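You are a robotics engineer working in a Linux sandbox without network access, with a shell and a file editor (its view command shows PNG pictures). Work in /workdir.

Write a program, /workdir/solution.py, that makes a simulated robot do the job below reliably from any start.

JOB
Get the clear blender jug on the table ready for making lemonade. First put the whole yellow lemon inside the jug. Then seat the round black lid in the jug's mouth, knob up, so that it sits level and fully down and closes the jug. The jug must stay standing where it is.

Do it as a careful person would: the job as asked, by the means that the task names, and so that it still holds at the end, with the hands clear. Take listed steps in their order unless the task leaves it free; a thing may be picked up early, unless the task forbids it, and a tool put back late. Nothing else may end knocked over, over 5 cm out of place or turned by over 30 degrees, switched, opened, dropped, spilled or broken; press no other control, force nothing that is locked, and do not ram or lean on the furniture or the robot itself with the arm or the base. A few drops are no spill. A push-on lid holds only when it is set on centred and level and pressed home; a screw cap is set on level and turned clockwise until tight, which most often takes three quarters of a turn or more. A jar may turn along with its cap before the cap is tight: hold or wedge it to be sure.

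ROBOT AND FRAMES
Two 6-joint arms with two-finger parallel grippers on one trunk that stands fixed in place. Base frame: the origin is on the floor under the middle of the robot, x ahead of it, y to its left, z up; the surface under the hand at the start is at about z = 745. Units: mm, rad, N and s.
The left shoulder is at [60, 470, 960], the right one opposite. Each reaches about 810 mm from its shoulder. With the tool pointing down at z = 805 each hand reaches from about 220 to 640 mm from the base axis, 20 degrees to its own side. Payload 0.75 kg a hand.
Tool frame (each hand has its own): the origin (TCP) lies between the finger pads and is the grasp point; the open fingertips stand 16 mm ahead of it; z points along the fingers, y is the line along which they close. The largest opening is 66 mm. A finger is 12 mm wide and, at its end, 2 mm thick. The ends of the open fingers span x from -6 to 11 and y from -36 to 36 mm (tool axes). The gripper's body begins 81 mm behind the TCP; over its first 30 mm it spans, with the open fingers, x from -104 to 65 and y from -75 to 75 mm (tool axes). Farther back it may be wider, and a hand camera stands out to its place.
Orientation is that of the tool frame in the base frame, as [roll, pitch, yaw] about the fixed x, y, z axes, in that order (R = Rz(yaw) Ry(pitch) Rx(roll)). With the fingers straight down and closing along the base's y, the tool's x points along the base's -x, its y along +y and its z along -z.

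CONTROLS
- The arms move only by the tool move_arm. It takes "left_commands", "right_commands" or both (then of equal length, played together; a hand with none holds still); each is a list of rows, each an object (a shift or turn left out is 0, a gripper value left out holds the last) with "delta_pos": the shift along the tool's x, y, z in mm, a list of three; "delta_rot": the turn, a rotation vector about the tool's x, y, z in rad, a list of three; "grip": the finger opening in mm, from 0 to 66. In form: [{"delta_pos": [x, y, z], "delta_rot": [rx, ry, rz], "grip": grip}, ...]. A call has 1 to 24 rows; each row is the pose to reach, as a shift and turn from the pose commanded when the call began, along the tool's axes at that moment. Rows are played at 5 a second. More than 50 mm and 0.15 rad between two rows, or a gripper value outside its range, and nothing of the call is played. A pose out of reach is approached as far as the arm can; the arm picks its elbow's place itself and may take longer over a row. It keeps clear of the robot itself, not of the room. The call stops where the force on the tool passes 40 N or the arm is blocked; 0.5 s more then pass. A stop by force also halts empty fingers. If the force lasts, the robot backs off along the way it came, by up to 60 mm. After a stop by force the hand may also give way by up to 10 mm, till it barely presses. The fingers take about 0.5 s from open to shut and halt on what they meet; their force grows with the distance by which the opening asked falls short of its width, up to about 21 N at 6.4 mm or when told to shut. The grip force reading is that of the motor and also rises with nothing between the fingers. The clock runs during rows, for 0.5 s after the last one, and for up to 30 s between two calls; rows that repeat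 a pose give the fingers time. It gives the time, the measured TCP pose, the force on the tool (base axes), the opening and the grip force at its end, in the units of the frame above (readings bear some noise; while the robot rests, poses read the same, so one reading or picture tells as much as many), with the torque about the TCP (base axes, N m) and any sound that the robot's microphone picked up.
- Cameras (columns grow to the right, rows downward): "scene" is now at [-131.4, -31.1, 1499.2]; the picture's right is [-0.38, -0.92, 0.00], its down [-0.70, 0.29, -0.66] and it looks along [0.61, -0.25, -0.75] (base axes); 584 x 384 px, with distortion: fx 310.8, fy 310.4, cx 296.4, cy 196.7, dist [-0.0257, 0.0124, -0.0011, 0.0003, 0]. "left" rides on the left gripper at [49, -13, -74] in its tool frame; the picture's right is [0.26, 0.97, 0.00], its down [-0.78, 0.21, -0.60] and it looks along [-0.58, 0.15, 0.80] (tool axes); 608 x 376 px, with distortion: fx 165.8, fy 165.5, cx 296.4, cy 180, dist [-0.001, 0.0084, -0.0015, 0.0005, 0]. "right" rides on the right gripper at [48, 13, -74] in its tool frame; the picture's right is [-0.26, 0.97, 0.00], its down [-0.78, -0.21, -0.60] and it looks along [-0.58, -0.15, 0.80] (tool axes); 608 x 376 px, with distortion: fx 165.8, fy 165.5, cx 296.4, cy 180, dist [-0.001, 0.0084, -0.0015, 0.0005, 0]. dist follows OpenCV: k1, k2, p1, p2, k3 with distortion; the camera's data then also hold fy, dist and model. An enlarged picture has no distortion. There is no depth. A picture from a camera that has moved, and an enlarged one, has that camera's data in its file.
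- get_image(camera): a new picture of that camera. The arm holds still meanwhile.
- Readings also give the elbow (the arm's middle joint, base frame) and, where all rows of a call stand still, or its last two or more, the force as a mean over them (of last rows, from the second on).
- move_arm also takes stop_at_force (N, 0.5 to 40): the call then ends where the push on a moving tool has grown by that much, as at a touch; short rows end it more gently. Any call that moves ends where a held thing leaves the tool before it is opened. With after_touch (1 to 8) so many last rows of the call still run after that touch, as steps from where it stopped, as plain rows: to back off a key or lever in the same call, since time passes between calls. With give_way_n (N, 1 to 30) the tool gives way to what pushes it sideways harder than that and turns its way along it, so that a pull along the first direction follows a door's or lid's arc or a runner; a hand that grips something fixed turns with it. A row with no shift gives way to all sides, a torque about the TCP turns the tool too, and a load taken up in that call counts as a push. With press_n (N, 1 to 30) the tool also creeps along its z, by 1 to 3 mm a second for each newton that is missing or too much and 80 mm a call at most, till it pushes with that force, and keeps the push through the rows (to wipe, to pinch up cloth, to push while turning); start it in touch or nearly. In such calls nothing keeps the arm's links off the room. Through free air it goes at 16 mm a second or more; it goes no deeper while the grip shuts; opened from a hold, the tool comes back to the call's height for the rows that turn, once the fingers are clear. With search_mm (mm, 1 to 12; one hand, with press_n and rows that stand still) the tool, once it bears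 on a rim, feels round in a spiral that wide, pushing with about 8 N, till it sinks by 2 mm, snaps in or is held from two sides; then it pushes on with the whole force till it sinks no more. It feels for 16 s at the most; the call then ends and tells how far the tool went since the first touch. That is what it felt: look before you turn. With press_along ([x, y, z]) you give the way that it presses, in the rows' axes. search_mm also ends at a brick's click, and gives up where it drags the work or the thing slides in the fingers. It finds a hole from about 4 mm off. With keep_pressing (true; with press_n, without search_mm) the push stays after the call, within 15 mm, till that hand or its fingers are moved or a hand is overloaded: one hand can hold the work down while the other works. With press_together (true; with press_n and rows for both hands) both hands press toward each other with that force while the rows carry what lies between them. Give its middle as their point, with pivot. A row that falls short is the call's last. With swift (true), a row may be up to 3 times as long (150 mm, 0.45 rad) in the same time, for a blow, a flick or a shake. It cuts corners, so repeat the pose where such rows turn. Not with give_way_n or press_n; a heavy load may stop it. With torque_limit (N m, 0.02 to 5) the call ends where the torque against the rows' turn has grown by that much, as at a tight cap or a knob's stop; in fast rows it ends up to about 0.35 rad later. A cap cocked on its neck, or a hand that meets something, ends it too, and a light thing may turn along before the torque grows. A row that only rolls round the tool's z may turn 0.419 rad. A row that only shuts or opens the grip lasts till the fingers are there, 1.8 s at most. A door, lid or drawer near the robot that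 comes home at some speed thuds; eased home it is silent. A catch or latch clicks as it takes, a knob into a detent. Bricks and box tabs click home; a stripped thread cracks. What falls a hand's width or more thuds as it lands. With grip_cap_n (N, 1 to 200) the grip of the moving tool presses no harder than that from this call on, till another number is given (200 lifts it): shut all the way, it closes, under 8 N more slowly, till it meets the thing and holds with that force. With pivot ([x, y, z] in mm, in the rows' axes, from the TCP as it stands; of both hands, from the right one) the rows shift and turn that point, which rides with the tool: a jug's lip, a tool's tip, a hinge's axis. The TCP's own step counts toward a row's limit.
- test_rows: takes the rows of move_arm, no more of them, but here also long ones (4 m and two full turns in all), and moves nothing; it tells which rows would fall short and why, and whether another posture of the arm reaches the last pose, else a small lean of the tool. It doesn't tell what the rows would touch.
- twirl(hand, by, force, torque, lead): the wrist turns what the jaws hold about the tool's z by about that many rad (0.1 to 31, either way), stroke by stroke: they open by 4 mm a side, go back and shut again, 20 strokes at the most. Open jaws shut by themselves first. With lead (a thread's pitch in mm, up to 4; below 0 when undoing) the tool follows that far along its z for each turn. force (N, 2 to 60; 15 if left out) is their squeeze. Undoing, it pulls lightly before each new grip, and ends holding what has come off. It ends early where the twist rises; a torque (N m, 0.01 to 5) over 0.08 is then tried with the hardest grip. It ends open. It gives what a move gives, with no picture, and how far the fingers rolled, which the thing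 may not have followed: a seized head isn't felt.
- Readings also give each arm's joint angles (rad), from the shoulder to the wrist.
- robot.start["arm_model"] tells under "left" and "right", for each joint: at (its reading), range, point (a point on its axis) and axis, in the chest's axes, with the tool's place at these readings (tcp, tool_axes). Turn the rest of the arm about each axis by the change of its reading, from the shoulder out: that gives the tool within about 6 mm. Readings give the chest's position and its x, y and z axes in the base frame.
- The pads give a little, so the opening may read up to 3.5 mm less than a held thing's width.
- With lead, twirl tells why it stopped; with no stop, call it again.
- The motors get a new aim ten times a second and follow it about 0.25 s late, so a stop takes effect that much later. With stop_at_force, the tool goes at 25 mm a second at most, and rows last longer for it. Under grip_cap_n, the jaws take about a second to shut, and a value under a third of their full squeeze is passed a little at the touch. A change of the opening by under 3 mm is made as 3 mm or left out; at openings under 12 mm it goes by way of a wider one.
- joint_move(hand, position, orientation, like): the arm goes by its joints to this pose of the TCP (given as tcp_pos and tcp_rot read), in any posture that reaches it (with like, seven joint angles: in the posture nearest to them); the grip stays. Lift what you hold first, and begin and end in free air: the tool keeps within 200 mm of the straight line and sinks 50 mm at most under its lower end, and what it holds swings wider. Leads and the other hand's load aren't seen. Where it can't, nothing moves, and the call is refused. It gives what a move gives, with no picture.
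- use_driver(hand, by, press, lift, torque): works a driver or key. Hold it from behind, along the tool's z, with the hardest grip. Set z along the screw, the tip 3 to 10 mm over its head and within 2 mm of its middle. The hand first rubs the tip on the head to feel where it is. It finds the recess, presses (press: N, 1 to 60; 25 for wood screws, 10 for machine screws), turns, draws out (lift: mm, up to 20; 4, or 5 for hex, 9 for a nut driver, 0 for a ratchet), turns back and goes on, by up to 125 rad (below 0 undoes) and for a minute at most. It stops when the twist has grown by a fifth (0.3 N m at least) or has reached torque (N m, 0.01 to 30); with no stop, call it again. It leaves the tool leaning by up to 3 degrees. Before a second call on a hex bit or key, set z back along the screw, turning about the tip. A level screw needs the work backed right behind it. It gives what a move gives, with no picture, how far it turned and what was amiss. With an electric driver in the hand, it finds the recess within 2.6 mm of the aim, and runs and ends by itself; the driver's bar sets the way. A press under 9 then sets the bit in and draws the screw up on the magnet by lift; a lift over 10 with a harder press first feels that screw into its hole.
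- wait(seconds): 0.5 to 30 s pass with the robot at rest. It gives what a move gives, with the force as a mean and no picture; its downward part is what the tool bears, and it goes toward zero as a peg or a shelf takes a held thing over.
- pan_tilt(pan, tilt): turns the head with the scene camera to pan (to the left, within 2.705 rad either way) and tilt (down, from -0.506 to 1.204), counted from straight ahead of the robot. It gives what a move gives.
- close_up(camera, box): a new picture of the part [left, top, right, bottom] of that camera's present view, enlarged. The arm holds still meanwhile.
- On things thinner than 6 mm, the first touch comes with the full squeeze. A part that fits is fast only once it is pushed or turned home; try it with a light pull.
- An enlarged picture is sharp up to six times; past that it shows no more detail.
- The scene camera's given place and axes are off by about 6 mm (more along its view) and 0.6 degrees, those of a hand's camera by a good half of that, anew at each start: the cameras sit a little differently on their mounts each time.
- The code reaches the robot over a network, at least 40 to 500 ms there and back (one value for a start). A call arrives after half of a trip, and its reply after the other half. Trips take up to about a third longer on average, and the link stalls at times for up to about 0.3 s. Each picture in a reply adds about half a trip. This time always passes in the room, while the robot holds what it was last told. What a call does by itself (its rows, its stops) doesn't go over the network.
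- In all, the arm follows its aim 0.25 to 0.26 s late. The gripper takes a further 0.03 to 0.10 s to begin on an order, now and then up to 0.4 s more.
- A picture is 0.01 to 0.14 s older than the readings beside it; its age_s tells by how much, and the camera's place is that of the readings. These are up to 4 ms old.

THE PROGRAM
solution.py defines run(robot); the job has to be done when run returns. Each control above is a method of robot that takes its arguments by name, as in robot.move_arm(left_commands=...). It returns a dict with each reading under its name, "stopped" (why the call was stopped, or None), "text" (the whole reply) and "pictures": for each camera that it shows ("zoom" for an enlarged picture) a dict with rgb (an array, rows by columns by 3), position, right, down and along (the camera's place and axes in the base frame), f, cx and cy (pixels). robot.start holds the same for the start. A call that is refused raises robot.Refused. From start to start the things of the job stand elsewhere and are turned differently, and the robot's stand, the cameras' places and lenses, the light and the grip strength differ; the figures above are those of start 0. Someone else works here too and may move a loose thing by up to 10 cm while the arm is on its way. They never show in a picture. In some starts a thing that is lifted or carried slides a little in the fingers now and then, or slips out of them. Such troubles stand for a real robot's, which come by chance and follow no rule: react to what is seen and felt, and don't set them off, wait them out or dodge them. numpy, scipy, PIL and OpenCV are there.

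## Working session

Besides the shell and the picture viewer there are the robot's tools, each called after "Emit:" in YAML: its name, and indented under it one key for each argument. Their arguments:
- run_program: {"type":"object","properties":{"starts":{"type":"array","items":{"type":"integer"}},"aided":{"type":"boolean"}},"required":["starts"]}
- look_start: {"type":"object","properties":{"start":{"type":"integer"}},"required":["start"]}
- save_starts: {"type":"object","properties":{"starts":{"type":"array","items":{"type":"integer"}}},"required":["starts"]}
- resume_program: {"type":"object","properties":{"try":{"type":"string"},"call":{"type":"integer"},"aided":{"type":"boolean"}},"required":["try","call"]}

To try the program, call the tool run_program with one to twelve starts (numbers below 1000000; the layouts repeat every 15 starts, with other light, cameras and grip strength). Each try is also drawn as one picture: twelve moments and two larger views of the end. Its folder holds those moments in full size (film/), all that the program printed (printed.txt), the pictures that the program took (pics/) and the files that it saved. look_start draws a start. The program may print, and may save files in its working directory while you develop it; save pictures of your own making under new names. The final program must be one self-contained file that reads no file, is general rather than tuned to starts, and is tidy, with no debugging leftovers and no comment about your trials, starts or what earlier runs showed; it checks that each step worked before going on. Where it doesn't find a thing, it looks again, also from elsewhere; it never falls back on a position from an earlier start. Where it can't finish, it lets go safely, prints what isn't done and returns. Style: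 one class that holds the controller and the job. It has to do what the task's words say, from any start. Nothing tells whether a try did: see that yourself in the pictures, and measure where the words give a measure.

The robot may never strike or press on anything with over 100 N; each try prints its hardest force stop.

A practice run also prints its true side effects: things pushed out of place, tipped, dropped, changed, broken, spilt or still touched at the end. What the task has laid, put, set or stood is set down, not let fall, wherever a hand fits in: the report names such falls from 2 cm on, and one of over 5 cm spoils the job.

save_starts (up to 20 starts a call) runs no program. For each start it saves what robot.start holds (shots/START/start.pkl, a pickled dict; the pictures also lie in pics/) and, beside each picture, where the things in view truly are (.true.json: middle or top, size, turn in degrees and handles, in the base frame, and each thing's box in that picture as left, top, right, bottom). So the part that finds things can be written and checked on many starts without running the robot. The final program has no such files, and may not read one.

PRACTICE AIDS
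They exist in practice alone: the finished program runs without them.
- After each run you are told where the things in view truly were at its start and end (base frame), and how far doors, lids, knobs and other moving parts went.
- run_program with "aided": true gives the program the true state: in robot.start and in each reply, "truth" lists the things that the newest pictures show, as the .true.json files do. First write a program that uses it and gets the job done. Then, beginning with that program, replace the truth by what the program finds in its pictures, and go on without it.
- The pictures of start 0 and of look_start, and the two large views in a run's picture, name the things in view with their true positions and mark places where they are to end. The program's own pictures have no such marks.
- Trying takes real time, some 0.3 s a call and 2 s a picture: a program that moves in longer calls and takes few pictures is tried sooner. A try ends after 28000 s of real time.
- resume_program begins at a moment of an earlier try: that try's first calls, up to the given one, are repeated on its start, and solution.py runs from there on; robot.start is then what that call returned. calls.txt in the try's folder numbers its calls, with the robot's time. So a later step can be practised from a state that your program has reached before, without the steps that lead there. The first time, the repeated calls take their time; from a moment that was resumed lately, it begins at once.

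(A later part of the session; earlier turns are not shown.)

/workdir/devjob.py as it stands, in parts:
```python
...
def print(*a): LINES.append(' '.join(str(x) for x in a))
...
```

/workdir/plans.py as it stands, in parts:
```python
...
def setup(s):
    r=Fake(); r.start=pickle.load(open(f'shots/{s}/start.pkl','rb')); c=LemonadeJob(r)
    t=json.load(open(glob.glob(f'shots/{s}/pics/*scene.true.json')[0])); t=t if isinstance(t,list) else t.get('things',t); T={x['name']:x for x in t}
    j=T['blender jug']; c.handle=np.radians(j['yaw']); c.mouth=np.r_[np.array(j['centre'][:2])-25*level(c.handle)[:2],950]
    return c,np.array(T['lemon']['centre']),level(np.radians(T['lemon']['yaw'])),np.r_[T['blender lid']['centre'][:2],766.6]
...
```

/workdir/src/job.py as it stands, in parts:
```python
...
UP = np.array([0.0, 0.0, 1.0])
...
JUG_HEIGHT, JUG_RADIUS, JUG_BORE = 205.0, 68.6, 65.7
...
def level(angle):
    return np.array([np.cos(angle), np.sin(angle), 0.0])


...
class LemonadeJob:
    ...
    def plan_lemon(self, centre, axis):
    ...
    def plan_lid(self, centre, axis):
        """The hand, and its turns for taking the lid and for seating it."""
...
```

```bash
cd /workdir && sed -n 330,660p src/job.py
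```

```text
        self.eye_error = np.zeros(3)  # how far the head camera's given place is off
        self.head_error = np.zeros(3)  # where the head camera sees a point, less where the arm reads it
        self.picked_at = {}  # the pose in which a hand took what it holds
        self.hold = None  # the middle and axis of the held thing in the tool frame

    # Kinematics

    def pose(self, hand):
        angles = self.state[hand + "_tcp_rot"]
        return np.array(self.state[hand + "_tcp_pos"]), Rotation.from_euler("xyz", angles).as_matrix()

    def wrist(self, hand, pos, rot):
        """The wrist's place, from the shoulder."""
        return pos - self.links[hand][2] * rot[:, 2] - self.shoulder[hand]

    def span(self, hand, pos, rot):
        return np.linalg.norm(self.wrist(hand, pos, rot))

    def heading(self, hand, pos):
        return np.arctan2(pos[1] - self.shoulder[hand][1], pos[0] - self.shoulder[hand][0])

    def joints_for(self, hand, pos, rot):
        upper, fore, _ = self.links[hand]
        wrist = self.wrist(hand, pos, rot)
        waist, out, span = np.arctan2(wrist[1], wrist[0]), np.hypot(*wrist[:2]), np.linalg.norm(wrist)
        lift = np.arctan2(wrist[2], out) + np.arccos(min(1.0, (upper**2 + span**2 - fore**2) / (2 * upper * span)))
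        slope = np.arctan2(wrist[2] - upper * np.sin(lift), out - upper * np.cos(lift))
        local = Rotation.from_euler("ZY", [waist, -slope]).as_matrix().T @ rot @ TOOL_ON_FOREARM.T
        return np.r_[waist, -lift, lift - slope, Rotation.from_matrix(local).as_euler("XYX")]

    def pose_for(self, hand, joints):
        upper, fore, tool = self.links[hand]
        first = Rotation.from_euler("ZY", joints[:2]).as_matrix()
        second = first @ turn([0.0, joints[2], 0.0])
        rot = second @ Rotation.from_euler("XYX", joints[3:]).as_matrix() @ TOOL_ON_FOREARM
        return self.shoulder[hand] + upper * first[:, 0] + fore * second[:, 0] + tool * rot[:, 2], rot

    def reachable(self, hand, pos, rot):
        if self.span(hand, pos, rot) > REACH + 1:
            return False
        joints = self.joints_for(hand, pos, rot)
        return joints[2] < 2.8 and abs(joints[3]) < 1.5 and 0.3 < joints[4] < 2.05 and abs(joints[5]) < 2.7

    def drawn_in(self, hand, pos, rot, reach=EASY_SPAN):
        """The pose, shifted toward the shoulder as far as needed to keep the wrist within reach."""
        wrist = self.wrist(hand, pos, rot)
        out = np.hypot(*wrist[:2])
        excess = max(0.0, out - np.sqrt(max(reach**2 - wrist[2] ** 2, 0.0)))
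        return pos - excess / out * wrist * [1, 1, 0], rot

    def above(self, hand, pos, rot):
        return self.drawn_in(hand, np.r_[pos[:2], max(pos[2], TRAVEL_HEIGHT)], rot)

    # Motion

    def steps(self, hand, start, end, step):
        """Poses on a straight line, with the tool turning the way its joints allow."""
        first, last = self.joints_for(hand, *start), self.joints_for(hand, *end)
        swing = max(np.abs(last - first)[3:].max(), np.linalg.norm(rotvec(start[1].T @ end[1])))
        count = int(max(np.linalg.norm(end[0] - start[0]) / step, swing / 0.11)) + 1
        return [(start[0] + share * (end[0] - start[0]), self.pose_for(hand, first + share * (last - first))[1])
                for share in np.arange(1, count) / count] + [end]

    def play(self, hand, poses, grip=None, **options):
        """Command the poses as they are. False if the robot stopped on the way."""
        for first in range(0, len(poses), 24):
            pos, rot = self.command[hand]
            part = poses[first:first + 24]
            rows = [{"delta_pos": (rot.T @ (p - pos)).tolist(), "delta_rot": rotvec(rot.T @ r).tolist()} for p, r in part]
            if grip is not None:
                rows = [dict(row, grip=grip) for row in rows]
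            self.state = self.robot.move_arm(**{hand + "_commands": rows}, **options)
            self.command[hand] = part[-1]
            if self.state["stopped"]:
                self.command[hand] = self.pose(hand)
                self.joint_bias[hand], self.shoulder_way[hand] = np.zeros(6), 0.0
                return False
        return True

    def follow(self, hand, goal, step):
        """Go straight to the goal, allowing for the shoulder's sag and friction and for each joint's last lag."""
        here = self.pose(hand)
        shoulder, commands = self.joints_for(hand, *here)[1], [self.command[hand]]
        for pose in self.steps(hand, here, goal, step):
            pose = self.drawn_in(hand, *pose, reach=REACH + 8)
            joints = self.joints_for(hand, *pose)
            if abs(joints[1] - shoulder) > 0.003:
                self.shoulder_way[hand], shoulder = np.sign(joints[1] - shoulder), joints[1]
            lever = np.hypot(*self.wrist(hand, *pose)[:2])
            aim = joints - self.joint_bias[hand]
            aim[1] += 0.013 - 5e-5 * lever + self.shoulder_way[hand] * (0.004 + 2.3e-5 * lever)
            commands += self.steps(hand, commands[-1], self.pose_for(hand, aim), 45.0)
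        if not self.play(hand, commands[1:] + commands[-1:] * 2):
            return False
        lag = self.joints_for(hand, *self.pose(hand)) - joints
        self.joint_bias[hand] = np.clip(self.joint_bias[hand] + 0.6 * lag, -0.03, 0.03)
        return True

    def move(self, hand, *goals, step=25.0):
        """Go through the goals. Near full stretch the joints' friction alone can trip the force stop,
        so a move that stops there is tried twice more, slowly."""
        for goal in goals:
            for pace in (step, min(step, 8.0), min(step, 4.0)):
                if self.follow(hand, goal, pace):
                    break
                if "force" not in self.state["stopped"] or self.span(hand, *self.pose(hand)) < EASY_SPAN - 10:
                    return False
            else:
                return False
        return True

    def reach_pose(self, hand, goal, within=1.5):
        """Go to a nearby pose slowly, and correct until the readings agree."""
        for _ in range(6):
            if not self.move(hand, goal, step=9.0):
                return False
            if np.linalg.norm(self.pose(hand)[0] - goal[0]) < within:
                break
        return True

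    def grip(self, hand, opening, **options):
        self.play(hand, [self.command[hand]] * 8, grip=opening, **options)

    def opening(self, hand):
        return self.state[hand + "_opening"]

    def park(self, hand):
        home = np.array([330.0, 450.0 if hand == "left" else -450.0, TABLE + 400.0])
        if np.linalg.norm(self.pose(hand)[0] - home) > 30:
            self.move(hand, self.above(hand, *self.pose(hand)), (home, leaning(0.0, 0.0)), step=35.0)

    # Planning

    def spheres(self, hand, pos, rot):
        """Spheres that enclose the hand and the forearm."""
        upper_arm = Rotation.from_euler("ZY", self.joints_for(hand, pos, rot)[:2]).apply([self.links[hand][0], 0, 0])
        forearm = self.shoulder[hand] + np.linspace(upper_arm, self.wrist(hand, pos, rot), 9)
        return np.r_[np.c_[pos + HAND_SPHERES[:, :3] @ rot.T, HAND_SPHERES[:, 3]], np.c_[forearm, np.full(9, 40.0)]]

    def gap(self, spheres):
        """The spheres' distance from the jug, its handle and the robot's own stand."""
        local = spheres[:, :3] - self.mouth
        wall = np.hypot(np.hypot(*local[:, :2].T) - JUG_RADIUS + 2, np.maximum(local[:, 2], 0)) - 3
        bar = np.outer(JUG_HANDLE[:, 0], level(self.handle)) + np.outer(JUG_HANDLE[:, 1], UP)
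        handle = np.linalg.norm(local[:, None] - bar, axis=2).min(axis=1) - 14
        stand = np.hypot(np.maximum(spheres[:, 0] - STAND_EDGE, 0), np.maximum(spheres[:, 2] - STAND_TOP, 0)) + 15
        return (np.minimum.reduce([wall, handle, stand]) - spheres[:, 3]).min()

    def approach(self, hand, pos, rot):
        """The way down to a grasp: from the height of travel, then along the fingers."""
        near = pos - 70 * rot[:, 2]
        top = self.above(hand, near, rot)[0]
        return [(p, rot) for p in (top, (top + near) / 2, near, pos - 45 * rot[:, 2], pos - 22 * rot[:, 2], pos)]

    def strain(self, hand, pos, rot):
        return max(0.0, self.span(hand, pos, rot) - EASY_SPAN)

    def approach_gap(self, hand, pos, rot):
        way = self.approach(hand, pos, rot)
        if not all(self.reachable(hand, *way[i]) for i in (5, 2, 0)):
            return -np.inf
        places = [*np.linspace(way[0][0], way[2][0], 7), way[3][0], way[4][0], pos]
        return self.gap(np.concatenate([self.spheres(hand, place, rot) for place in places]))

    def lifting_gap(self, hand, pos, rot, centre):
        """How near the lid at centre comes to the jug when it is taken up with this grasp."""
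        way = self.approach(hand, pos, rot)
        edge = centre + np.array([60 * level(angle) - 9 * UP for angle in np.linspace(0, 2 * np.pi, 24)])
        swept = np.concatenate([edge + place - pos for place in np.linspace(way[0][0], way[2][0], 12)])
        return self.gap(np.c_[swept, np.full(len(swept), 14.0)])

    @staticmethod
    def lemon_grasp(centre, axis, pointing, closing):
        """The pose that holds the lemon across its axis, with the fingertips clear of the table."""
        y = unit(np.cross(pointing, axis))
        y = y * np.sign(y @ closing)
        rot = np.c_[np.cross(y, pointing), y, pointing]
        lowest = 16 * pointing[2] - 36 * abs(y[2]) - 6 * abs(rot[2, 0])
        return centre - rot @ PAD - max(0.0, (lowest + LEMON_RADIUS - 6) / pointing[2]) * pointing, rot

    @staticmethod
    def lid_grasp(centre, axis, rot):
        """The pose that holds the knob with the fingertips down at its foot; rot is the tool's turn for a level lid."""
        offset = np.r_[-(rot @ [3.5, 0.0, 12.0])[:2], KNOB_FOOT - (rot @ [8.0, 0.0, 16.3])[2]]
        slant = turn(np.cross(UP, axis))
        return centre + slant @ offset, slant @ rot

    def plan_release(self, hand):
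        """The cost, the tool's turn and the depth under the rim for letting go of the lemon: as deep in the jug
        as the hand fits, and so that the head camera sees it over the mouth."""
        plans, over = [], self.mouth + 55 * UP
        border = over + LEMON_RADIUS * np.array([level(angle) for angle in np.linspace(0, 2 * np.pi, 24)])
        for tilt in np.radians(np.arange(0, 56, 5)):
            for aside in np.radians([0, -30, 30]):
                rot = leaning(self.heading(hand, self.mouth) + aside, tilt)
                if self.reachable(hand, over, rot):
                    depth = -20
                    while depth < 60 and self.gap(self.spheres(hand, self.mouth - (depth + 3) * UP - rot @ PAD, rot)) > 10:
                        depth += 3
                    shown = in_sight(self.eye, self.spheres(hand, over, rot), border).mean()
                    cost = 12 * tilt + 4 * abs(aside) - 0.5 * depth + 80 * max(0, 0.6 - shown) + self.strain(hand, over, rot)
                    plans.append((cost, rot, depth))
        return min(plans, key=lambda plan: plan[0], default=None)

    def plan_lemon(self, centre, axis):
        plans = []
        for hand in HANDS:
            release = self.plan_release(hand)
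            for tilt in np.radians(np.arange(0, 51, 5) if release else []):
                for heading in np.radians(np.arange(0, 360, 20 if tilt else 360)):
                    pointing = leaning(heading, tilt)[:, 2]
                    for side in (1, -1):
                        pos, rot = self.lemon_grasp(centre, axis, pointing, side * np.cross(pointing, axis))
                        short = (centre - pos) @ pointing
                        gap = self.approach_gap(hand, pos, rot) if short < 10 else -np.inf
                        if gap > 5:
                            cost = (30 * tilt + 30 * abs(rot[2, 1]) + short + 2 * max(0, 35 - gap) + release[0]
                                    + self.strain(hand, pos, rot) + 2 * abs(self.joints_for(hand, pos, rot)[5]))
                            plans.append((cost, hand, rot))
        if not plans:
            raise RuntimeError("no hand can take the lemon where it lies")
        return min(plans, key=lambda plan: plan[0])[1:]

    def plan_lid(self, centre, axis):
        """The hand, and its turns for taking the lid and for seating it."""
        plans = []
        for hand in HANDS:
            for tilt in np.radians(np.arange(5, 56, 2.5)):
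                over_jug = leaning(self.heading(hand, self.mouth), tilt)
                if not self.reachable(hand, self.mouth + 80 * UP, over_jug):
                    continue
                for aside in np.radians(np.arange(-90, 91, 10)):
                    at_lid = leaning(self.heading(hand, centre) + aside, tilt)
                    pos, rot = self.lid_grasp(centre, axis, at_lid)
                    gap = self.approach_gap(hand, pos, rot)
                    if gap > 5:
                        cost = (57 * tilt + 6 * abs(aside) + 1.5 * max(0, 35 - gap)
                                + 1.5 * max(0, 30 - self.lifting_gap(hand, pos, rot, centre))
                                + self.strain(hand, pos, rot))
                        plans.append((cost, hand, at_lid, over_jug))
        if not plans:
            raise RuntimeError("no hand can take the lid where it lies")
        return min(plans, key=lambda plan: plan[0])[1:]

    # Seeing

    def corrected(self, camera, pic):
        """The picture with its camera's true place, and with spheres for the robot's parts that may hide things."""
        if camera == "scene":
            arms = np.concatenate([self.spheres(hand, *self.pose(hand)) for hand in HANDS])
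            return dict(pic, camera=camera, position=pic["position"] - self.eye_error,
                        blockers=arms + np.r_[self.head_error, 3.0])
        pos, rot = self.pose(camera)
        fingers = HAND_SPHERES[np.abs(HAND_SPHERES[:, 1]) > 30]
        inward = np.outer(np.sign(fingers[:, 1]), [0, (OPEN - self.opening(camera)) / 2, 0])
        return dict(pic, camera=camera, position=pic["position"] - rot @ self.mount_error[camera][0],
                    blockers=np.c_[pos + (fingers[:, :3] - inward) @ rot.T, fingers[:, 3] + 2])

    def picture(self, camera):
        return self.corrected(camera, self.robot.get_image(camera=camera)["pictures"][camera])

    def head_picture(self, view):
        if view != self.head_view:
            self.state, self.head_view = self.robot.pan_tilt(pan=view[0], tilt=view[1]), view
        return self.picture("scene")

    def enlarge(self, pic, centre, radius):
        """A new picture of a ball round centre, from the camera that took pic."""
        height, width = pic["rgb"].shape[:2]
        ball = np.array([(radius * np.cos(t), radius * np.sin(t)) for t in np.linspace(-1.5, 1.5, 11)])
        border = project(pic, outline(pic, ball, centre, UP, 24)[0])
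        low, high = np.maximum(border.min(axis=0), 0), np.minimum(border.max(axis=0), [width, height])
        half = np.clip(((high - low) / [width, height]).max(), 1 / 6, 1.0) * np.array([width, height]) / 2
        middle = np.clip((low + high) / 2, half, [width, height] - half)
        reply = self.robot.close_up(camera=pic["camera"], box=np.r_[middle - half, middle + half].tolist())
        return self.corrected(pic["camera"], reply["pictures"]["zoom"])

    def calibrate(self, hand, pic):
        """Find how the hand's camera sits on its mount, from where the open fingertips show."""
        if self.mount_error[hand][1] > 0.9 or self.opening(hand) < OPEN - 1:
            return pic
        pos, rot = self.pose(hand)
        mirror = 1 if hand == "right" else -1

        def fingertip_edges(view, centre, _):
            sets = []
            for side, corners in zip((mirror, -mirror), FINGERTIPS * [1, mirror, 1]):
                for start, end in zip(corners, corners[1:]):
                    points = centre + np.linspace(start, end, 12)[2:-2] @ rot.T
                    normal = side * unit(np.diff(project(view, points[[0, -1]]), axis=0))[:, ::-1] * [1, -1]
                    sets.append(edge_set(points, np.repeat(normal, 8, axis=0), 1, 0.08))
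            return np.concatenate(sets)

        zoom = dict(self.enlarge(pic, pos + 8 * rot[:, 2], 40), blockers=np.zeros((0, 4)))
        image = brightness(zoom)
        guess = seek(zoom, image, fingertip_edges, pos, UP, 10, 1.0)
        seen, _, match = fit(zoom, image, fingertip_edges, guess, UP, [4, 4, 4, 1e-4, 1e-4, 1e-4], (5, 3, 2, 1.5))
        if match > max(0.6, self.mount_error[hand][1]):
            self.mount_error[hand] = (self.mount_error[hand][0] + rot.T @ (seen - pos), match)
            return dict(pic, position=pic["position"] - (seen - pos))
        return pic

    def views(self):
        """Pictures of the table: from the head, and then, for what it didn't show, from the hands."""
        for hand in HANDS:
            self.park(hand)
        for view in HEAD_VIEWS:
            yield self.head_picture(view)
        for hand in HANDS[::-1]:
            for angle in (0.35, 0.95):
                heading = angle if hand == "right" else -angle
                self.move(hand, (self.shoulder[hand] + 400 * level(heading) + 160 * UP, leaning(heading, 0.2)))
                yield self.picture(hand)
            self.park(hand)

    def find(self, name, guesses, measure):
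        for pic in self.views():
            for guess in guesses(pic):
                found = measure(pic, guess)
                if found is not None:
                    return found
        raise RuntimeError(f"the {name} is not to be seen")

    def measure_lemon(self, pic, centre, axis=None):
        """The lemon's middle and axis. The head camera is too far off to judge its distance: it keeps the height."""
        zoom = self.enlarge(pic, centre, 66)
        image, fits = yellowness(zoom), []
        for way in [level(angle) for angle in np.arange(8) * np.pi / 4] if axis is None else [axis, -axis]:
            guess = seek(zoom, image, lemon_edges, centre, way, 22, 2.0)
            fits.append(fit(zoom, image, lemon_edges, guess, way, [15, 15, 15, 0.1, 0.1, 0.6], (10, 7, 4, 3, 2.5)))
        seen, axis, match = max(fits, key=lambda result: result[2])
```

```bash
cd /workdir && sed -n 660,960p src/job.py; cat solution.py; cat devjob.py; cat plans.py; cat summ.py
```

```text
        seen, axis, match = max(fits, key=lambda result: result[2])
        core = np.concatenate(np.linspace(seen, outline(zoom, LEMON_SHAPE * 0.8, seen, axis, 16)[0], 4))
        core = core[in_sight(zoom["position"], zoom["blockers"], core)]
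        yellow = np.nan_to_num(sample(yellow_mask(zoom).astype(np.float32), project(zoom, core[None]))) if len(core) else [0]
        if match < 0.5 or np.mean(yellow) < 0.5:
            return None
        return at_height(zoom, project(zoom, seen), centre[2]) if pic["camera"] == "scene" else seen, axis

    def measure_lid(self, pic, centre, axis=UP, reach=21.0):
        zoom = self.enlarge(pic, centre, 76 + reach)
        image, fits = brightness(zoom), []
        for way in [axis] + [unit(axis + 0.2 * level(angle)) for angle in np.arange(6) * np.pi / 3]:
            guess = seek(zoom, image, lid_edges, centre, way, reach, 1.75)
            fits.append(fit(zoom, image, lid_edges, guess, way, [15, 15, 12, 0.07, 0.07, 0.07], (6, 4, 2.5, 1.5, 1.5)))
            if fits[-1][2] > 0.8:
                break
        centre, axis, match = max(fits, key=lambda result: result[2])
        return (centre, axis) if match > 0.6 else None

    def measure_jug(self, pic, mouth):
        """The middle of the jug's mouth, its axis and its handle's heading, as seen from the side."""
        zoom = self.enlarge(pic, mouth - 100 * UP, 135)
        image, give = blueness(zoom), 0.012 if pic["camera"] == "scene" else 0.07
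        mouth = seek(zoom, image, foot_edges, mouth, UP, 12, 1.5)
        mouth, _, foot_match = fit(zoom, image, foot_edges, mouth, UP, [15, 15, 10, 1e-4, 1e-4, 1e-4], (5, 3, 2))
        mouth, axis, match = fit(zoom, image, jug_edges, mouth, UP, [10, 10, 10, give, give, give], (5, 3.5, 2.5, 2, 1.5))
        if foot_match < 0.35 or match < 0.45:
            return None
        angles = np.radians(np.arange(0, 360, 3))
        bars = np.array([mouth + np.outer(JUG_HANDLE[:, 0], level(a)) + np.outer(JUG_HANDLE[:, 1], axis) for a in angles])
        beside = [np.nan_to_num(sample(image, project(zoom, bars + 16 * way * zoom["right"])), nan=9.0) for way in (-1, 1)]
        shade = np.nan_to_num(sample(image, project(zoom, bars)), nan=9.0)
        darkness = np.clip(np.maximum(*beside) - shade, -0.2, 0.5).mean(axis=1) - 0.5 * np.minimum(shade, 6).mean(axis=1)
        return mouth, axis, angles[darkness.argmax()]

    def find_jug(self):
        """Find the jug and measure it with the head turned toward it. Its known height corrects the camera's place."""
        known = [] if self.mouth is None else [self.mouth]
        found = self.find("jug", lambda pic: known + jug_guesses(pic), self.measure_jug)
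        sight = unit(found[0] - self.eye)
        self.jug_view = (float(np.arctan2(sight[1], sight[0])), float(min(1.2, -np.arcsin(sight[2]))))
        mouth, self.jug_axis, self.handle = self.measure_jug(self.head_picture(self.jug_view), found[0]) or found
        error = sight * (mouth[2] - TABLE - JUG_HEIGHT) / sight[2]
        self.mouth, self.eye_error = mouth - error, self.eye_error + error

    def lemon_in_jug(self):
        pic = self.head_picture(self.jug_view)
        middle = self.mouth - 145 * self.jug_axis
        marks = np.arange(-44, 45, 4.0)
        across = np.stack(np.meshgrid(marks, marks), axis=-1) @ np.array([pic["right"], pic["down"]])
        shown = np.nan_to_num(sample(yellow_mask(pic, 0.3).astype(np.float32), project(pic, middle + across)))
        return 16 * shown[np.linalg.norm(across, axis=-1) < 45].sum() > 700

    # Grasping by sight

    @staticmethod
    def triangulate(sightings, known_axis):
        """Where the tool's reading meets a thing, and the turn from the tool's read axes to its true ones.

        Each sighting is the tool's position, and the thing's middle and axis as the hand camera put them.
        """
        rows, values = [np.c_[np.zeros((3, 3)), np.eye(3) / 0.06]], [np.zeros(3)]
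        for pos, centre, axis in sightings:
            error = 0.4 + 0.015 * np.linalg.norm(centre - pos)
            rows.append(np.c_[np.eye(3), np.cross(np.eye(3), centre - pos)] / error)
            values.append(centre / error)
            if known_axis is not None:
                rows.append(np.c_[np.zeros((3, 3)), np.cross(np.eye(3), axis)] / 0.025)
                values.append((axis - known_axis) / 0.025)
        solution = np.linalg.lstsq(np.concatenate(rows), np.concatenate(values), rcond=None)[0]
        return solution[:3], turn(solution[3:])

    def home_in(self, hand, centre, axis, grasp, guesses, measure, axis_known):
        """Come down on a thing stage by stage, looking at each. False if it has gone or the way is blocked."""
        planned, sightings, skew = centre, [], np.eye(3)
        centre = centre - self.head_error
        self.grip(hand, OPEN)
        for stage, tolerance in ((0, 0), (1, 0), (2, 0), (3, 0), (4, 0), (5, 3), (5, 7)):
            pos, rot = self.approach(hand, *grasp(centre, axis))[stage]
            goal = self.drawn_in(hand, pos, skew.T @ rot, REACH + 8)
            if stage == 0:
                arrived = self.move(hand, self.above(hand, *self.pose(hand)), goal)
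            else:
                arrived = self.move(hand, goal, step=18.0) if stage < 3 else self.reach_pose(hand, goal, 2.0)
            if not arrived:
                return False
            pos = self.pose(hand)[0]
            pic = self.calibrate(hand, self.picture(hand))
            expected = pos + skew.T @ (centre - pos)
            near = [guess for guess in ([] if sightings else guesses(pic)) if np.linalg.norm(guess - expected) < 55]
            seen = measure(pic, (near + [expected])[0], skew.T @ axis)
            if seen is None and stage == 0:
                continue
            if seen is None or np.linalg.norm(seen[0] - expected) > (16 if sightings else 55):
                return False
            sightings.append((pos, *seen))
            centre, skew = self.triangulate(sightings, axis if axis_known else None)
            if not axis_known:
                axis = unit(skew @ seen[1] * [1, 1, 0])
            if np.linalg.norm(grasp(centre, axis)[0] - pos) < tolerance:
                if np.linalg.norm(planned - centre) < 30:
                    self.head_error = planned - centre
                self.hold = rot.T @ (centre - pos) * [1, 0, 1], rot.T @ axis
                return True
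        return False

    def withdraw(self, hand, distance=70):
        """Back out along the fingers, then rise to the height of travel."""
        pos, rot = self.pose(hand)
        back = pos - distance * rot[:, 2], rot
        return self.move(hand, back, self.above(hand, *back), step=20.0)

    def holds(self, hand):
        return 35 < self.opening(hand) < OPEN - 3

    def close_on(self, hand, squeeze):
        self.picked_at[hand] = self.pose(hand)
        self.grip(hand, 0.0, grip_cap_n=squeeze)
        return self.holds(hand)

    def see_held(self, hand, measure):
        """The held thing's middle and axis by the head camera, or None. Notes how the readings relate to them."""
        if not self.holds(hand):
            return None
        pos, rot = self.pose(hand)
        centre = pos + rot @ self.hold[0]
        seen = measure(self.head_picture(self.jug_view), centre + self.head_error, rot @ self.hold[1])
        if seen is not None:
            self.head_error, self.hold = seen[0] - centre, (self.hold[0], rot.T @ seen[1])
        return seen

    def holding_at(self, centre, rot):
        """The pose that has the held thing where the head camera sees centre."""
        return centre - self.head_error - rot @ self.hold[0], rot

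    def let_go(self, hand):
        """Set what the hand still holds back where it came from, and clear the hand."""
        if self.holds(hand) and hand in self.picked_at:
            way = self.approach(hand, *self.picked_at[hand])
            if self.move(hand, self.above(hand, *self.pose(hand)), way[0], way[2]):
                self.move(hand, way[-1], step=8.0)
        self.picked_at.pop(hand, None)
        self.grip(hand, OPEN)
        self.withdraw(hand, 70 if self.pose(hand)[0][2] < TABLE + 80 else 0)

    # The lemon

    def pick_lemon(self, hand, centre, axis, rot):
        return (self.home_in(hand, centre, axis, lambda c, a: self.lemon_grasp(c, a, rot[:, 2], rot[:, 1]),
                             lemon_guesses, self.measure_lemon, axis_known=False)
                and self.close_on(hand, LEMON_SQUEEZE) and self.withdraw(hand) and self.holds(hand))

    def lower_lemon(self, hand):
        """Centre the lemon over the mouth and open the hand inside it; at the rim if the centring isn't confirmed."""
        _, rot, depth = self.plan_release(hand)
        if not self.move(hand, self.above(hand, *self.holding_at(self.mouth, rot))):
            return False
        for height in (60, 50, 45):
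            if not self.reach_pose(hand, self.holding_at(self.mouth + height * UP, rot), 3.0) or not self.holds(hand):
                return False
            seen = self.see_held(hand, self.measure_lemon)
            if seen is not None and np.hypot(*(seen[0] - self.mouth)[:2]) < 3.5:
                break
        else:
            depth = min(depth, -5)
        if not all(self.reach_pose(hand, self.holding_at(self.mouth + height * UP, rot), 3.0) for height in (25, -depth)):
            return False
        self.grip(hand, OPEN)
        return True

    def put_lemon_in(self):
        for _ in range(7):
            self.find_jug()
            if self.lemon_in_jug():
                return
            centre, axis = self.find("lemon", lemon_guesses, self.measure_lemon)
            hand, rot = self.plan_lemon(centre, axis)
            if self.pick_lemon(hand, centre, axis, rot):
                self.lower_lemon(hand)
            self.let_go(hand)
        raise RuntimeError("the lemon could not be brought into the jug")

    # The lid

    def pick_lid(self, hand, centre, axis, rot):
        lift = 70 if centre[2] < TABLE + 100 else 0
        return (self.home_in(hand, centre, axis, lambda c, a: self.lid_grasp(c, a, rot),
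                             lid_guesses, self.measure_lid, axis_known=True)
                and self.close_on(hand, FULL_SQUEEZE) and self.withdraw(hand, lift) and self.holds(hand))

    def seat(self):
        return self.mouth + LID_SEAT * self.jug_axis

    def is_seated(self, centre, axis):
        off = centre - self.seat()
        return angle_between(axis, self.jug_axis) < 0.04 and np.hypot(*off[:2]) < 7 and off[2] < 5

    def centre_lid(self, hand, target):
        """Bring the lid level to the target, looking after each move. False if the lid is lost or the arm stops."""
        for _ in range(6):
            seen = self.see_held(hand, self.measure_lid)
            if seen is None:
                return False
            off, slant = seen[0] - target, angle_between(seen[1], self.jug_axis)
            if np.hypot(*off[:2]) < 1.2 and abs(off[2]) < 4 and slant < 0.03:
                break
            rot = (turn(np.cross(seen[1], self.jug_axis)) if slant > 0.02 else np.eye(3)) @ self.pose(hand)[1]
            clearance = 12 if np.hypot(*off[:2]) > 4 or slant > 0.05 else 0
            if not self.reach_pose(hand, self.holding_at(target + clearance * UP, rot), 1.0):
                return False
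        return True

    def sink(self, hand, start, depths):
        """Lower the tool straight down from the pose start, to one depth after the other."""
        return self.move(hand, *[(start[0] - depth * UP, start[1]) for depth in depths], step=4.0)

    def seat_lid(self, hand, rot):
        """Carry the lid over the jug, lower it in, press it down and let go. A lid that catches on the rim
        slants away from that side, which tells how to correct the aim."""
        aim = self.seat() + HOVER * UP
        if not self.move(hand, self.above(hand, *self.holding_at(aim, rot))):
            return False
        for _ in range(5):
            if not self.centre_lid(hand, aim):
                return False
            start = self.holding_at(aim, self.pose(hand)[1])
            self.sink(hand, start, (4, 8, 13, HOVER - 2, HOVER + 3))
            seen = self.see_held(hand, self.measure_lid)
            if seen is not None and angle_between(seen[1], self.jug_axis) < 0.04:
                self.sink(hand, start, (HOVER + 10,))
                seen = self.see_held(hand, self.measure_lid)
            if not self.holds(hand):
                return False
            if seen is not None and self.is_seated(*seen):
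                self.play(hand, [self.pose(hand)] * 2)
                self.grip(hand, OPEN)
                return self.withdraw(hand, 25)
            if seen is not None:
                aim = aim + 3.0 * unit((seen[1] - self.jug_axis) * [1, 1, 0])
            self.sink(hand, start, (-12,))
        return False

    def close_jug(self):
        for _ in range(7):
            for hand in HANDS:
                self.park(hand)
            lid = self.measure_lid(self.head_picture(self.jug_view), self.seat(), self.jug_axis, 35.0)
            if lid is not None and self.is_seated(*lid):
                return
            if lid is None:
                self.put_lemon_in()
                lid = self.find("lid", lid_guesses, self.measure_lid)
            centre, axis = lid[0], lid[1] if angle_between(lid[1], UP) > 0.07 else UP
            hand, at_lid, over_jug = self.plan_lid(centre, axis)
            if self.pick_lid(hand, centre, axis, at_lid):
                self.seat_lid(hand, over_jug)
            self.let_go(hand)
        raise RuntimeError("the lid could not be seated")

    def run(self):
        steps = [("put the lemon into the jug", self.put_lemon_in), ("seat the lid", self.close_jug)]
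        try:
            while steps:
                steps[0][1]()
                steps.pop(0)
            print("Done: the lemon is in the jug and the lid is seated.")
        except (RuntimeError, self.robot.Refused) as trouble:
            print(f"Not done: {' and '.join(name for name, _ in steps)} ({trouble}).")
            for hand in HANDS:
                self.let_go(hand)


def run(robot):
    LemonadeJob(robot).run()
import sys; sys.path[:0]=['/workdir']
from devjob import *
def run(robot): wrap(robot,body)
def body(c,r):
    c.put_lemon_in()
    r.zoomat('scene',c.mouth,85,'rim')
    c.close_jug()
    r.tag='end'; r.get_image(camera='scene')
import sys; sys.path[:0]=['/workdir','/workdir/src']
from dev import Rec, pickle
import job as J
from job import *
np.set_printoptions(suppress=True,linewidth=220,precision=1)
FITS=[]
LINES=[]
_print=print
def print(*a): LINES.append(' '.join(str(x) for x in a))
_fit=J.fit
def fit2(pic,image,model,centre,axis,spread,spans):
    r=_fit(pic,image,model,centre,axis,spread,spans)
    FITS.append(dict(n=len(REC[0].log)-1,pic=pic,model=model.__name__,c0=centre,a0=axis,spread=spread,spans=spans,res=r))
    return r
J.fit=fit2
REC=[None]
def fmt(x):
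    if isinstance(x,np.ndarray): return (np.array2string(x,precision=3 if np.abs(x).max()<=1.01 else 1) if x.size<=3 else 'R')
    if isinstance(x,(tuple,list)): return '('+' '.join(fmt(y) for y in x)+')'
    if isinstance(x,dict): return x.get('camera','pic')
    if isinstance(x,float): return '%.2f'%x
    return '' if callable(x) else str(x)
def trace(cls,names):
    for n in names:
        if not hasattr(cls,n): continue
        def mk(n,f):
            def g(s,*a,**k):
                k0=len(FITS); r=f(s,*a,**k)
                ex=''
                if n.startswith(('measure','mouth_','calib')): ex=' match '+('%.2f'%max(x['res'][2] for x in FITS[k0:]) if n!='measure_jug' and FITS[k0:] else ' '.join('%.2f'%x['res'][2] for x in FITS[k0:]))
                if n=='calibrate':
                    if k0==len(FITS): return r
                    ex+=fmt(s.mount_error[a[0]][0])
                nm={'measure_lemon':'lemon','measure_lid':'blender lid','measure_jug':'blender jug','close_on':None}.get(n)
                T=REC[0].T.get(nm)
                if T: ex+=f" TRUE {T['centre']} y{T['yaw']} t{T['tilt']}"
                if n in('sink','centre_lid','see_held','seat_lid','is_seated') and 'blender lid' in REC[0].T:
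                    if n=='sink': REC[0].get_image(camera='scene')
                    t=REC[0].T['blender lid']; j=REC[0].T['blender jug']
                    ex+=f" REL {np.array(t['centre'])-true_mouth(REC[0])} tilt {t['tilt']} jug {true_mouth(REC[0])[:2]} t{j['tilt']}"
                    if n=='is_seated': ex+=f" seen {a[0]-s.seat()} {fmt(a[1]-s.jug_axis)}"
                    else: ex+=f" tcp {s.pose(a[0])[0]} F {s.state[a[0]+'_contact_force']}"
                    if n=='sink': ex+=f" err {s.pose(a[0])[0]-a[1][0]+a[2][-1]*UP}"
                if n=='see_held' and r is not None and a[1].__name__!='x':
                    R_=REC[0]; nm='lemon' if s.pose(a[0]) and 'lemon' in LINES[-1] else 'blender lid'
                    if nm in R_.T: ex+=f" SEEN {r[0]-s.mouth} REL {np.array(R_.T[nm]['centre'])-true_mouth(R_)}"
                if n in('close_on','withdraw','let_go'): ex+=f" op {s.opening(a[0])} at {s.pose(a[0])[0]}"
                print(f"[{len(REC[0].log)-1}] {n} {fmt(a[:1])} -> {fmt(r)}{ex}")
                return r
            return g
        setattr(cls,n,mk(n,getattr(cls,n)))
_play=LemonadeJob.play
def play(s,hand,poses,**k):
    r=_play(s,hand,poses,**k)
    if not r: print('   STOP',s.state['stopped'][:90],s.pose(hand)[0])
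    if 'heard' in s.state['text']: print('   HEARD',s.state['text'].split('heard')[1][:40].strip())
    return r
LemonadeJob.play=play
trace(LemonadeJob,[n for n in dir(LemonadeJob) if n.startswith(('measure','plan_l','pick_','mouth_'))]+['calibrate','lemon_in_jug','home_in','close_on','withdraw','let_go','lower_lemon','see_held','seat_lid','is_seated','centre_lid','sink'])
def wrap(robot,body):
    r=Rec(robot); REC[0]=r
    try: body(LemonadeJob(r),r)
    finally:
        open('trace.txt','w').write('\n'.join(LINES)+'\n'); r.save(); pickle.dump(FITS,open('fits.pkl','wb'))
def truth(r,n):
    r.get_image(camera='scene'); t=r.T[n]; return t
def true_mouth(r):
    j=r.T['blender jug']; return np.r_[np.array(j['centre'][:2])-25*level(np.radians(j['yaw']))[:2],950]
import sys,glob,pickle,json,time; sys.path[:0]=['src']
from job import *
np.set_printoptions(suppress=True,linewidth=200,precision=0)
class Fake: pass
def setup(s):
    r=Fake(); r.start=pickle.load(open(f'shots/{s}/start.pkl','rb')); c=LemonadeJob(r)
    t=json.load(open(glob.glob(f'shots/{s}/pics/*scene.true.json')[0])); t=t if isinstance(t,list) else t.get('things',t); T={x['name']:x for x in t}
    j=T['blender jug']; c.handle=np.radians(j['yaw']); c.mouth=np.r_[np.array(j['centre'][:2])-25*level(c.handle)[:2],950]
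    return c,np.array(T['lemon']['centre']),level(np.radians(T['lemon']['yaw'])),np.r_[T['blender lid']['centre'][:2],766.6]
deg=lambda R: round(np.degrees(np.arccos(min(1,-R[2,2]))))
def lemon(c,L,a):
    h,R=c.plan_lemon(L,a); p,R=c.lemon_grasp(L,a,R[:,2],R[:,1]); cost,Rr,d=c.plan_release(h); over=c.mouth+55*UP
    border = over + LEMON_RADIUS * np.array([level(angle) for angle in np.linspace(0, 2 * np.pi, 24)])
    return f"{h[0]} t{deg(R)} roll{np.degrees(np.arcsin(abs(R[2,1]))):.0f} short{(L-p)@R[:,2]:.0f} span{c.span(h,p,R):.0f}/{c.span(h,p-70*R[:,2],R):.0f} gap{c.approach_gap(h,p,R):.0f} | rel t{deg(Rr)} d{d} span{c.span(h,over,Rr):.0f} vis{in_sight(c.eye,c.spheres(h,over,Rr),border).mean():.2f}"
def lid(c,D):
    h,R,Rj=c.plan_lid(D,UP); p,R=c.lid_grasp(D,UP,R)
    return f"{h[0]} t{deg(R)} span{c.span(h,p,R):.0f}/{c.span(h,p-70*R[:,2],R):.0f} gap{c.approach_gap(h,p,R):.0f} lift{c.lifting_gap(h,p,R,D):.0f}"
if __name__=='__main__':
  for s in range(15):
    c,L,a,D=setup(s); t=time.time(); x=lemon(c,L,a); t1=time.time(); print(s,x,'|| lid',lid(c,D),'%.1f %.1f'%(t1-t,time.time()-t1))
import sys,glob,re
for d in sorted(glob.glob(f'runs/{int(sys.argv[1]):03d}_*'),key=lambda d:int(d.split('start')[1])):
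    T=open(d+'/trace.txt').read().split('\n')
    out=[]
    for l in T:
        m=re.match(r'\[(\d+)\] (\w+) (.*?) -> (\S+)',l)
        if 'STOP' in l or 'HEARD' in l: out.append(l.strip()[:60])
        elif m and (m[4] in('None','False') and m[2] not in('let_go','lemon_in_jug')): out.append(f'[{m[1]}]{m[2]}{m[3] if m[2].startswith("meas") else ""}:{m[4]}'+(l[l.index(' match'):][:17] if ' match' in l else ''))
    fin=[l for l in T if 'is_seated' in l]
    print(d.split('_')[1],'; '.join(out)); print('    ',fin[-1].split('->')[1] if fin else 'NO SEAT')
```

```bash
cd /workdir && cat runs/010_start6/trace.txt | cut -c1-220 | tail -22; python3 - <<'E'
from plans import *
for s in range(15):
    c,L,a,D=setup(s); print(s,'jug',c.mouth[:2],'h%.0f'%np.degrees(c.handle),'lemon',L[:2],'lid',D[:2],'sh',c.shoulder['left'],c.shoulder['right'],c.links['left'])
E
```

```text
[70] lemon_in_jug () -> True
[74] measure_lid (scene) -> None match 0.39 TRUE [693.0, -185.0, 764.0] y-16.0 t0
[77] measure_jug (scene) -> ([ 381.5 -128.5  950.3] [0.    0.001 1.   ] 3.40) match 0.58 0.67 TRUE [361.0, -139.0, 848.0] y-163.0 t0
[80] measure_jug (scene) -> ([ 380.8 -127.   949.9] [0.    0.002 1.   ] 3.46) match 0.62 0.66 TRUE [361.0, -139.0, 848.0] y-163.0 t0
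[81] lemon_in_jug () -> True
[84] measure_lid (scene) -> ([ 689.  -179.   766.1] [-0.011  0.002  1.   ]) match 0.85 TRUE [693.0, -185.0, 764.0] y-16.0 t0
[84] plan_lid ([ 689.  -179.   766.1]) -> (right R R)
[89] calibrate (right) -> right match 0.73[-1.7 -4.9 -3.7]
[90] measure_lid (right) -> ([ 695.9 -175.5  764.6] [ 0.035 -0.023  0.999]) match 0.96 TRUE [693.0, -185.0, 764.0] y-16.0 t0
[93] calibrate (right) -> right match 0.73[-1.7 -4.9 -3.7]
[94] measure_lid (right) -> ([ 697.4 -180.2  764.8] [ 0.023 -0.031  0.999]) match 0.93 TRUE [693.0, -185.0, 764.0] y-16.0 t0
[97] calibrate (right) -> right match 0.77[-1.7 -4.9 -3.7]
[98] measure_lid (right) -> None match 0.20 TRUE [756.0, -117.0, 764.0] y-15.0 t0
[98] home_in (right) -> False
[98] pick_lid (right) -> False
[101] withdraw (right) -> True op 65.9 at [ 645.7 -208.3 1017.7]
[101] let_go (right) -> None op 65.9 at [ 645.7 -208.3 1017.7]
[106] measure_lid (scene) -> None match 0.40 TRUE [756.0, -117.0, 764.0] y-15.0 t0
[109] measure_jug (scene) -> ([ 381.7 -128.6  950. ] [0.001 0.002 1.   ] 3.40) match 0.56 0.68 TRUE [361.0, -139.0, 848.0] y-163.0 t0
[112] measure_jug (scene) -> ([ 381.  -127.   949.5] [0.001 0.001 1.   ] 3.46) match 0.60 0.70 TRUE [361.0, -139.0, 848.0] y-163.0 t0
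[113] lemon_in_jug () -> True
[116] measure_lid (scene) -> ([ 750.3 -110.5  767. ] [-0.009  0.003  1.   ]) match 0.91 TRUE [756.0, -117.0, 764.0] y-15.0 t0
0 jug [ 264. -193.] h92 lemon [261.  -7.] lid [544. -64.] sh [ 60. 470. 960.] [  60. -470.  960.] [306. 300. 200.]
1 jug [ 312. -194.] h-177 lemon [266. -18.] lid [542. -58.] sh [ 60. 470. 960.] [  60. -470.  960.] [306. 300. 200.]
2 jug [352. -58.] h-148 lemon [484. 148.] lid [ 584. -157.] sh [ 60. 470. 960.] [  60. -470.  960.] [306. 300. 200.]
3 jug [ 284. -197.] h70 lemon [410.  17.] lid [ 582. -181.] sh [ 60. 470. 960.] [  60. -470.  960.] [306. 300. 200.]
4 jug [ 355. -107.] h-81 lemon [304.  70.] lid [ 562. -172.] sh [ 60. 470. 960.] [  60. -470.  960.] [306. 300. 200.]
5 jug [ 326. -110.] h-80 lemon [357. 100.] lid [625. -67.] sh [ 60. 470. 960.] [  60. -470.  960.] [306. 300. 200.]
6 jug [ 385. -132.] h-163 lemon [318.  13.] lid [ 693. -185.] sh [ 60. 470. 960.] [  60. -470.  960.] [306. 300. 200.]
7 jug [ 285. -181.] h93 lemon [420.   0.] lid [ 671. -189.] sh [ 60. 470. 960.] [  60. -470.  960.] [306. 300. 200.]
8 jug [ 321. -219.] h155 lemon [384. -17.] lid [ 654. -193.] sh [ 60. 470. 960.] [  60. -470.  960.] [306. 300. 200.]
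9 jug [384. -25.] h169 lemon [524. 163.] lid [ 552. -197.] sh [ 60. 470. 960.] [  60. -470.  960.] [306. 300. 200.]
10 jug [374. -49.] h77 lemon [576.  69.] lid [ 615. -138.] sh [ 60. 470. 960.] [  60. -470.  960.] [306. 300. 200.]
11 jug [ 395. -110.] h-169 lemon [366.  43.] lid [602. -99.] sh [ 60. 470. 960.] [  60. -470.  960.] [306. 300. 200.]
12 jug [323. -41.] h44 lemon [532. 117.] lid [ 648. -183.] sh [ 60. 470. 960.] [  60. -470.  960.] [306. 300. 200.]
13 jug [ 349. -165.] h-15 lemon [368. -12.] lid [ 658. -159.] sh [ 60. 470. 960.] [  60. -470.  960.] [306. 300. 200.]
14 jug [381. -76.] h121 lemon [577.  55.] lid [ 613. -235.] sh [ 60. 470. 960.] [  60. -470.  960.] [306. 300. 200.]
```

```bash
cd /workdir && ls runs/010_start6 runs/010_start6/film; cat dev.py
```

```text
runs/010_start6:
calls.txt
film
film.png
fits.pkl
log.pkl
pics
printed.txt
solution.py
trace.txt

runs/010_start6/film:
00_0s.png
01_12s.png
02_27s.png
03_43s.png
04_68s.png
05_75s.png
06_97s.png
07_102s.png
08_111s.png
09_132s.png
10_155s.png
11_160s.png
import numpy as np, cv2, pickle
from scipy.spatial.transform import Rotation as Rot
def project(pic,P):
    P=np.atleast_2d(P)-pic['position']
    x=P@pic['right'];y=P@pic['down'];z=P@pic['along']
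    x=x/z;y=y/z
    d=pic.get('dist')
    if d is not None:
        r2=x*x+y*y;k=1+d[0]*r2+d[1]*r2**2+d[4]*r2**3
        x,y=x*k+2*d[2]*x*y+d[3]*(r2+2*x*x),y*k+d[2]*(r2+2*y*y)+2*d[3]*x*y
    return np.c_[pic['cx']+pic['f']*x,pic['cy']+pic.get('fy',pic['f'])*y]
SH={'left':np.array([60,470,960.]),'right':np.array([60,-470,960.])}
def ori(h,p,tilt,spin=0):
    d=np.array(p)-SH[h]; yaw=np.arctan2(d[1],d[0])
    return Rot.from_euler('ZYZ',[yaw,-np.radians(tilt),np.radians(spin)]).as_matrix()@np.diag([-1.,1,-1])
def reach(h,p,R): return np.linalg.norm(np.array(p)-200*R[:,2]-SH[h])
class C:
    def __init__(s,robot):
        s.r=robot; s.last=robot.start; s.log=[]; s.T={}
        s.note(robot.start,'start')
        s.cmd={h:s.pose(h) for h in('left','right')}
    def note(s,r,tag):
        for t in r.get('truth') or []: s.T[t['name']]=t
        if 'left_tcp_pos' in r: s.last=r
        r=dict(r); r['tag']=tag; r['T']={k:v for k,v in s.T.items()}; r['state']={k:v for k,v in s.last.items() if k not in('pictures','truth','arm_model')}
        s.log.append(r); return r
    def pose(s,h):
        return np.array(s.last[h+'_tcp_pos']),Rot.from_euler('xyz',s.last[h+'_tcp_rot']).as_matrix()
    def go(s,h,p,R,grip=None,step=25,hold=0,**kw):
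        p0,R0=s.cmd[h]
        d=R0.T@(np.array(p)-p0); w=Rot.from_matrix(R0.T@R).as_rotvec()
        n=int(max(1,np.ceil(np.linalg.norm(d)/step),np.ceil(np.linalg.norm(w)/.13)))
        rows=[dict(delta_pos=list(d*min(i,n)/n),delta_rot=list(w*min(i,n)/n)) for i in range(1,n+1+hold)]
        if grip is not None:
            for r in rows: r['grip']=grip
        s.note(s.r.move_arm(**{h+'_commands':rows},**kw),'go')
        s.cmd[h]=(np.array(p,float),R)
        s.show(h,'go')
    def show(s,h,tag):
        p,R=s.cmd[h];q,Q=s.pose(h)
        print(tag,h,np.round(p),'reach',round(reach(h,p,R)),'err',np.round(q-p,1),np.round(np.degrees(Rot.from_matrix(Q@R.T).as_rotvec()),1),'F',s.last[h+'_contact_force'],'op',s.last[h+'_opening'],s.last[h+'_finger_force'],s.last['stopped'],[l for l in s.last['text'].split('\n') if not l.startswith(('left','right','chest','head','clock'))])
    def wait(s,h,t):
        s.note(s.r.wait(seconds=t),'wait'); s.show(h,'wait')
    def img(s,cam,tag=''):
        return s.note(s.r.get_image(camera=cam),tag)['pictures'][cam]
    def zoom(s,cam,box,tag=''):
        return s.note(s.r.close_up(camera=cam,box=[float(b) for b in box]),tag+':'+cam)['pictures']['zoom']
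    def zoomat(s,cam,P,rad,tag=''):
        pic=s.img(cam,tag); u=project(pic,P)[0]; w=rad*pic['f']/np.linalg.norm(np.array(P)-pic['position'])
        H,W=pic['rgb'].shape[:2]
        return s.zoom(cam,[max(0,u[0]-w*W/H),max(0,u[1]-w),min(W,u[0]+w*W/H),min(H,u[1]+w)],tag)
    def save(s): pickle.dump(s.log,open('log.pkl','wb'))
class Kin:
    def __init__(s,m,chest=(0,0,960)):
        s.at=np.array(m['at']);s.pt=np.array(m['point'])+chest;s.ax=np.array(m['axis']);s.tcp=np.array(m['tcp'])+chest;s.R=np.array(m['tool_axes']).T
        s.J=[0,1,3,4,5,6]
    def fk(s,q):
        R=np.eye(3);t=np.zeros(3);P=[];A=[]
        for j,a in zip(s.J,q):
            P.append(R@s.pt[j]+t);A.append(R@s.ax[j])
            r=Rot.from_rotvec(s.ax[j]/np.linalg.norm(s.ax[j])*(a-s.at[j])).as_matrix()
            t=t+R@(s.pt[j]-r@s.pt[j]);R=R@r
        return R@s.tcp+t,R@s.R,np.array(P),np.array(A)
    def ik(s,p,R,q):
        q=np.array(q,float)
        for _ in range(30):
            t,Q,P,A=s.fk(q)
            e=np.r_[p-t,Rot.from_matrix(R@Q.T).as_rotvec()*200]
            J=np.r_[np.cross(A,t-P).T,A.T*200]
            q+=np.linalg.solve(J.T@J+np.eye(6),J.T@e)
            if np.linalg.norm(e)<.01:break
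        return q
class Rec:
    """robot proxy that logs all replies"""
    def __init__(s,robot):
        s.r=robot; s.start=robot.start; s.Refused=robot.Refused; s.log=[]; s.T={}; s.tag='start'; s.state=robot.start; s.note('start',{},robot.start)
    def note(s,name,kw,r):
        for t in r.get('truth') or []: s.T[t['name']]=t
        if 'left_tcp_pos' in r: s.state=r
        e=dict(r); e.update(call=name,kw=kw,tag=s.tag,n=len(s.log),T={k:v for k,v in s.T.items() if 'key' not in k},state={k:v for k,v in s.state.items() if k not in('pictures','truth','arm_model','text')}); e.pop('truth',None)
        s.log.append(e)
    def __getattr__(s,name):
        f=getattr(s.r,name)
        def g(**kw):
            r=f(**kw); s.note(name,kw,r); return r
        return g
    def save(s): pickle.dump(s.log,open('log.pkl','wb'))
    def zoomat(s,cam,P,rad,tag=''):
        s.tag=tag
        pic=s.get_image(camera=cam)['pictures'][cam]; u=project(pic,P)[0]; w=rad*pic['f']/np.linalg.norm(np.array(P)-pic['position'])
        H,W=pic['rgb'].shape[:2]
        return s.close_up(camera=cam,box=[float(b) for b in (max(0,u[0]-w*W/H),max(0,u[1]-w),min(W,u[0]+w*W/H),min(H,u[1]+w))])['pictures']['zoom']
def draw(pic,d,k=1.5,gam=.8):
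    im=cv2.resize((255*(pic['rgb'][:,:,::-1]/255.)**gam).astype(np.uint8),None,fx=k,fy=k,interpolation=cv2.INTER_CUBIC)
    for dd in (d if isinstance(d,list) else [d]):
        for p,n,o,f,g,r in zip(dd['pixels'],dd['normals'],dd['offsets'],dd['found'],dd['good'],dd['rest']):
            q=(p+n*(o-r)+.5)*k-.5
            cv2.circle(im,(int(q[0]*16),int(q[1]*16)),20,(0,255,0) if g else (0,0,255) if f else (255,0,0),-1,cv2.LINE_AA,4)
    return im
def sheet(ims,cols,name='v/a.png'):
    h=max(i.shape[0] for i in ims);w=max(i.shape[1] for i in ims)
    W=np.zeros((h*((len(ims)+cols-1)//cols),w*cols,3),np.uint8)
    for k,i in enumerate(ims): W[h*(k//cols):h*(k//cols)+i.shape[0],w*(k%cols):w*(k%cols)+i.shape[1]]=i
    cv2.imwrite(name,W)
def load(n):
    import glob
    return pickle.load(open(glob.glob(f'/workdir/runs/{n:03d}_*/log.pkl')[0],'rb'))
def tcp(e,h): return np.array(e['state'][h+'_tcp_pos']),Rot.from_euler('xyz',e['state'][h+'_tcp_rot']).as_matrix()
np.set_printoptions(suppress=True,linewidth=200,precision=2)
```

```bash
cd /workdir && cat > cover.py <<'E'
from plans import *
from multiprocessing import Pool
def one(s):
    c,L,a,D=setup(s); out=[]
    for name,P,rad in(('lemon',L,45),('lid',D,75)):
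        row=''
        for r in (60,100):
            for k in range(12):
                Q=P+r*level(k*np.pi/6)
                if np.hypot(*(Q-c.mouth)[:2])<rad+JUG_RADIUS or Q[0]<200: row+='-'; continue
                try:
                    (c.plan_lemon(Q,a) if name=='lemon' else c.plan_lid(Q,UP)); row+='.'
                except RuntimeError: row+='X'
            row+=' '
        out.append(f'{name} {row}')
    return f'{s:2d} '+' | '.join(out)
if __name__=='__main__':
    print('\n'.join(Pool(4).map(one,range(15))))
E
nproc; time OMP_NUM_THREADS=1 python3 cover.py
```

```text
2
 0 lemon ........X... .....------.  | lid ............ ............ 
 1 lemon ............ .....---X--.  | lid ............ ............ 
 2 lemon ............ ............  | lid ............ ............ 
 3 lemon ............ ............  | lid ............ ............ 
 4 lemon ............ .........--.  | lid ............ .....--..... 
 5 lemon ............ ............  | lid XXX......... XXX........X 
 6 lemon .........--. .........---  | lid XXX......... XXXX.......X 
 7 lemon ............ ............  | lid ............ XXX......... 
 8 lemon ............ ............  | lid ............ XX.......... 
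 9 lemon ............ ............  | lid ............ ............ 
10 lemon ............ ..........XX  | lid ............ .X.......... 
11 lemon .........--. ........---.  | lid ............ XXX..---.... 
12 lemon ............ ...........X  | lid ............ XX.......... 
13 lemon ........---. ........---.  | lid ............ XXX......... 
14 lemon XX.........X XX.........X  | lid ............ ............ 
real	2m39.903s
user	5m13.815s
sys	0m0.128s
```

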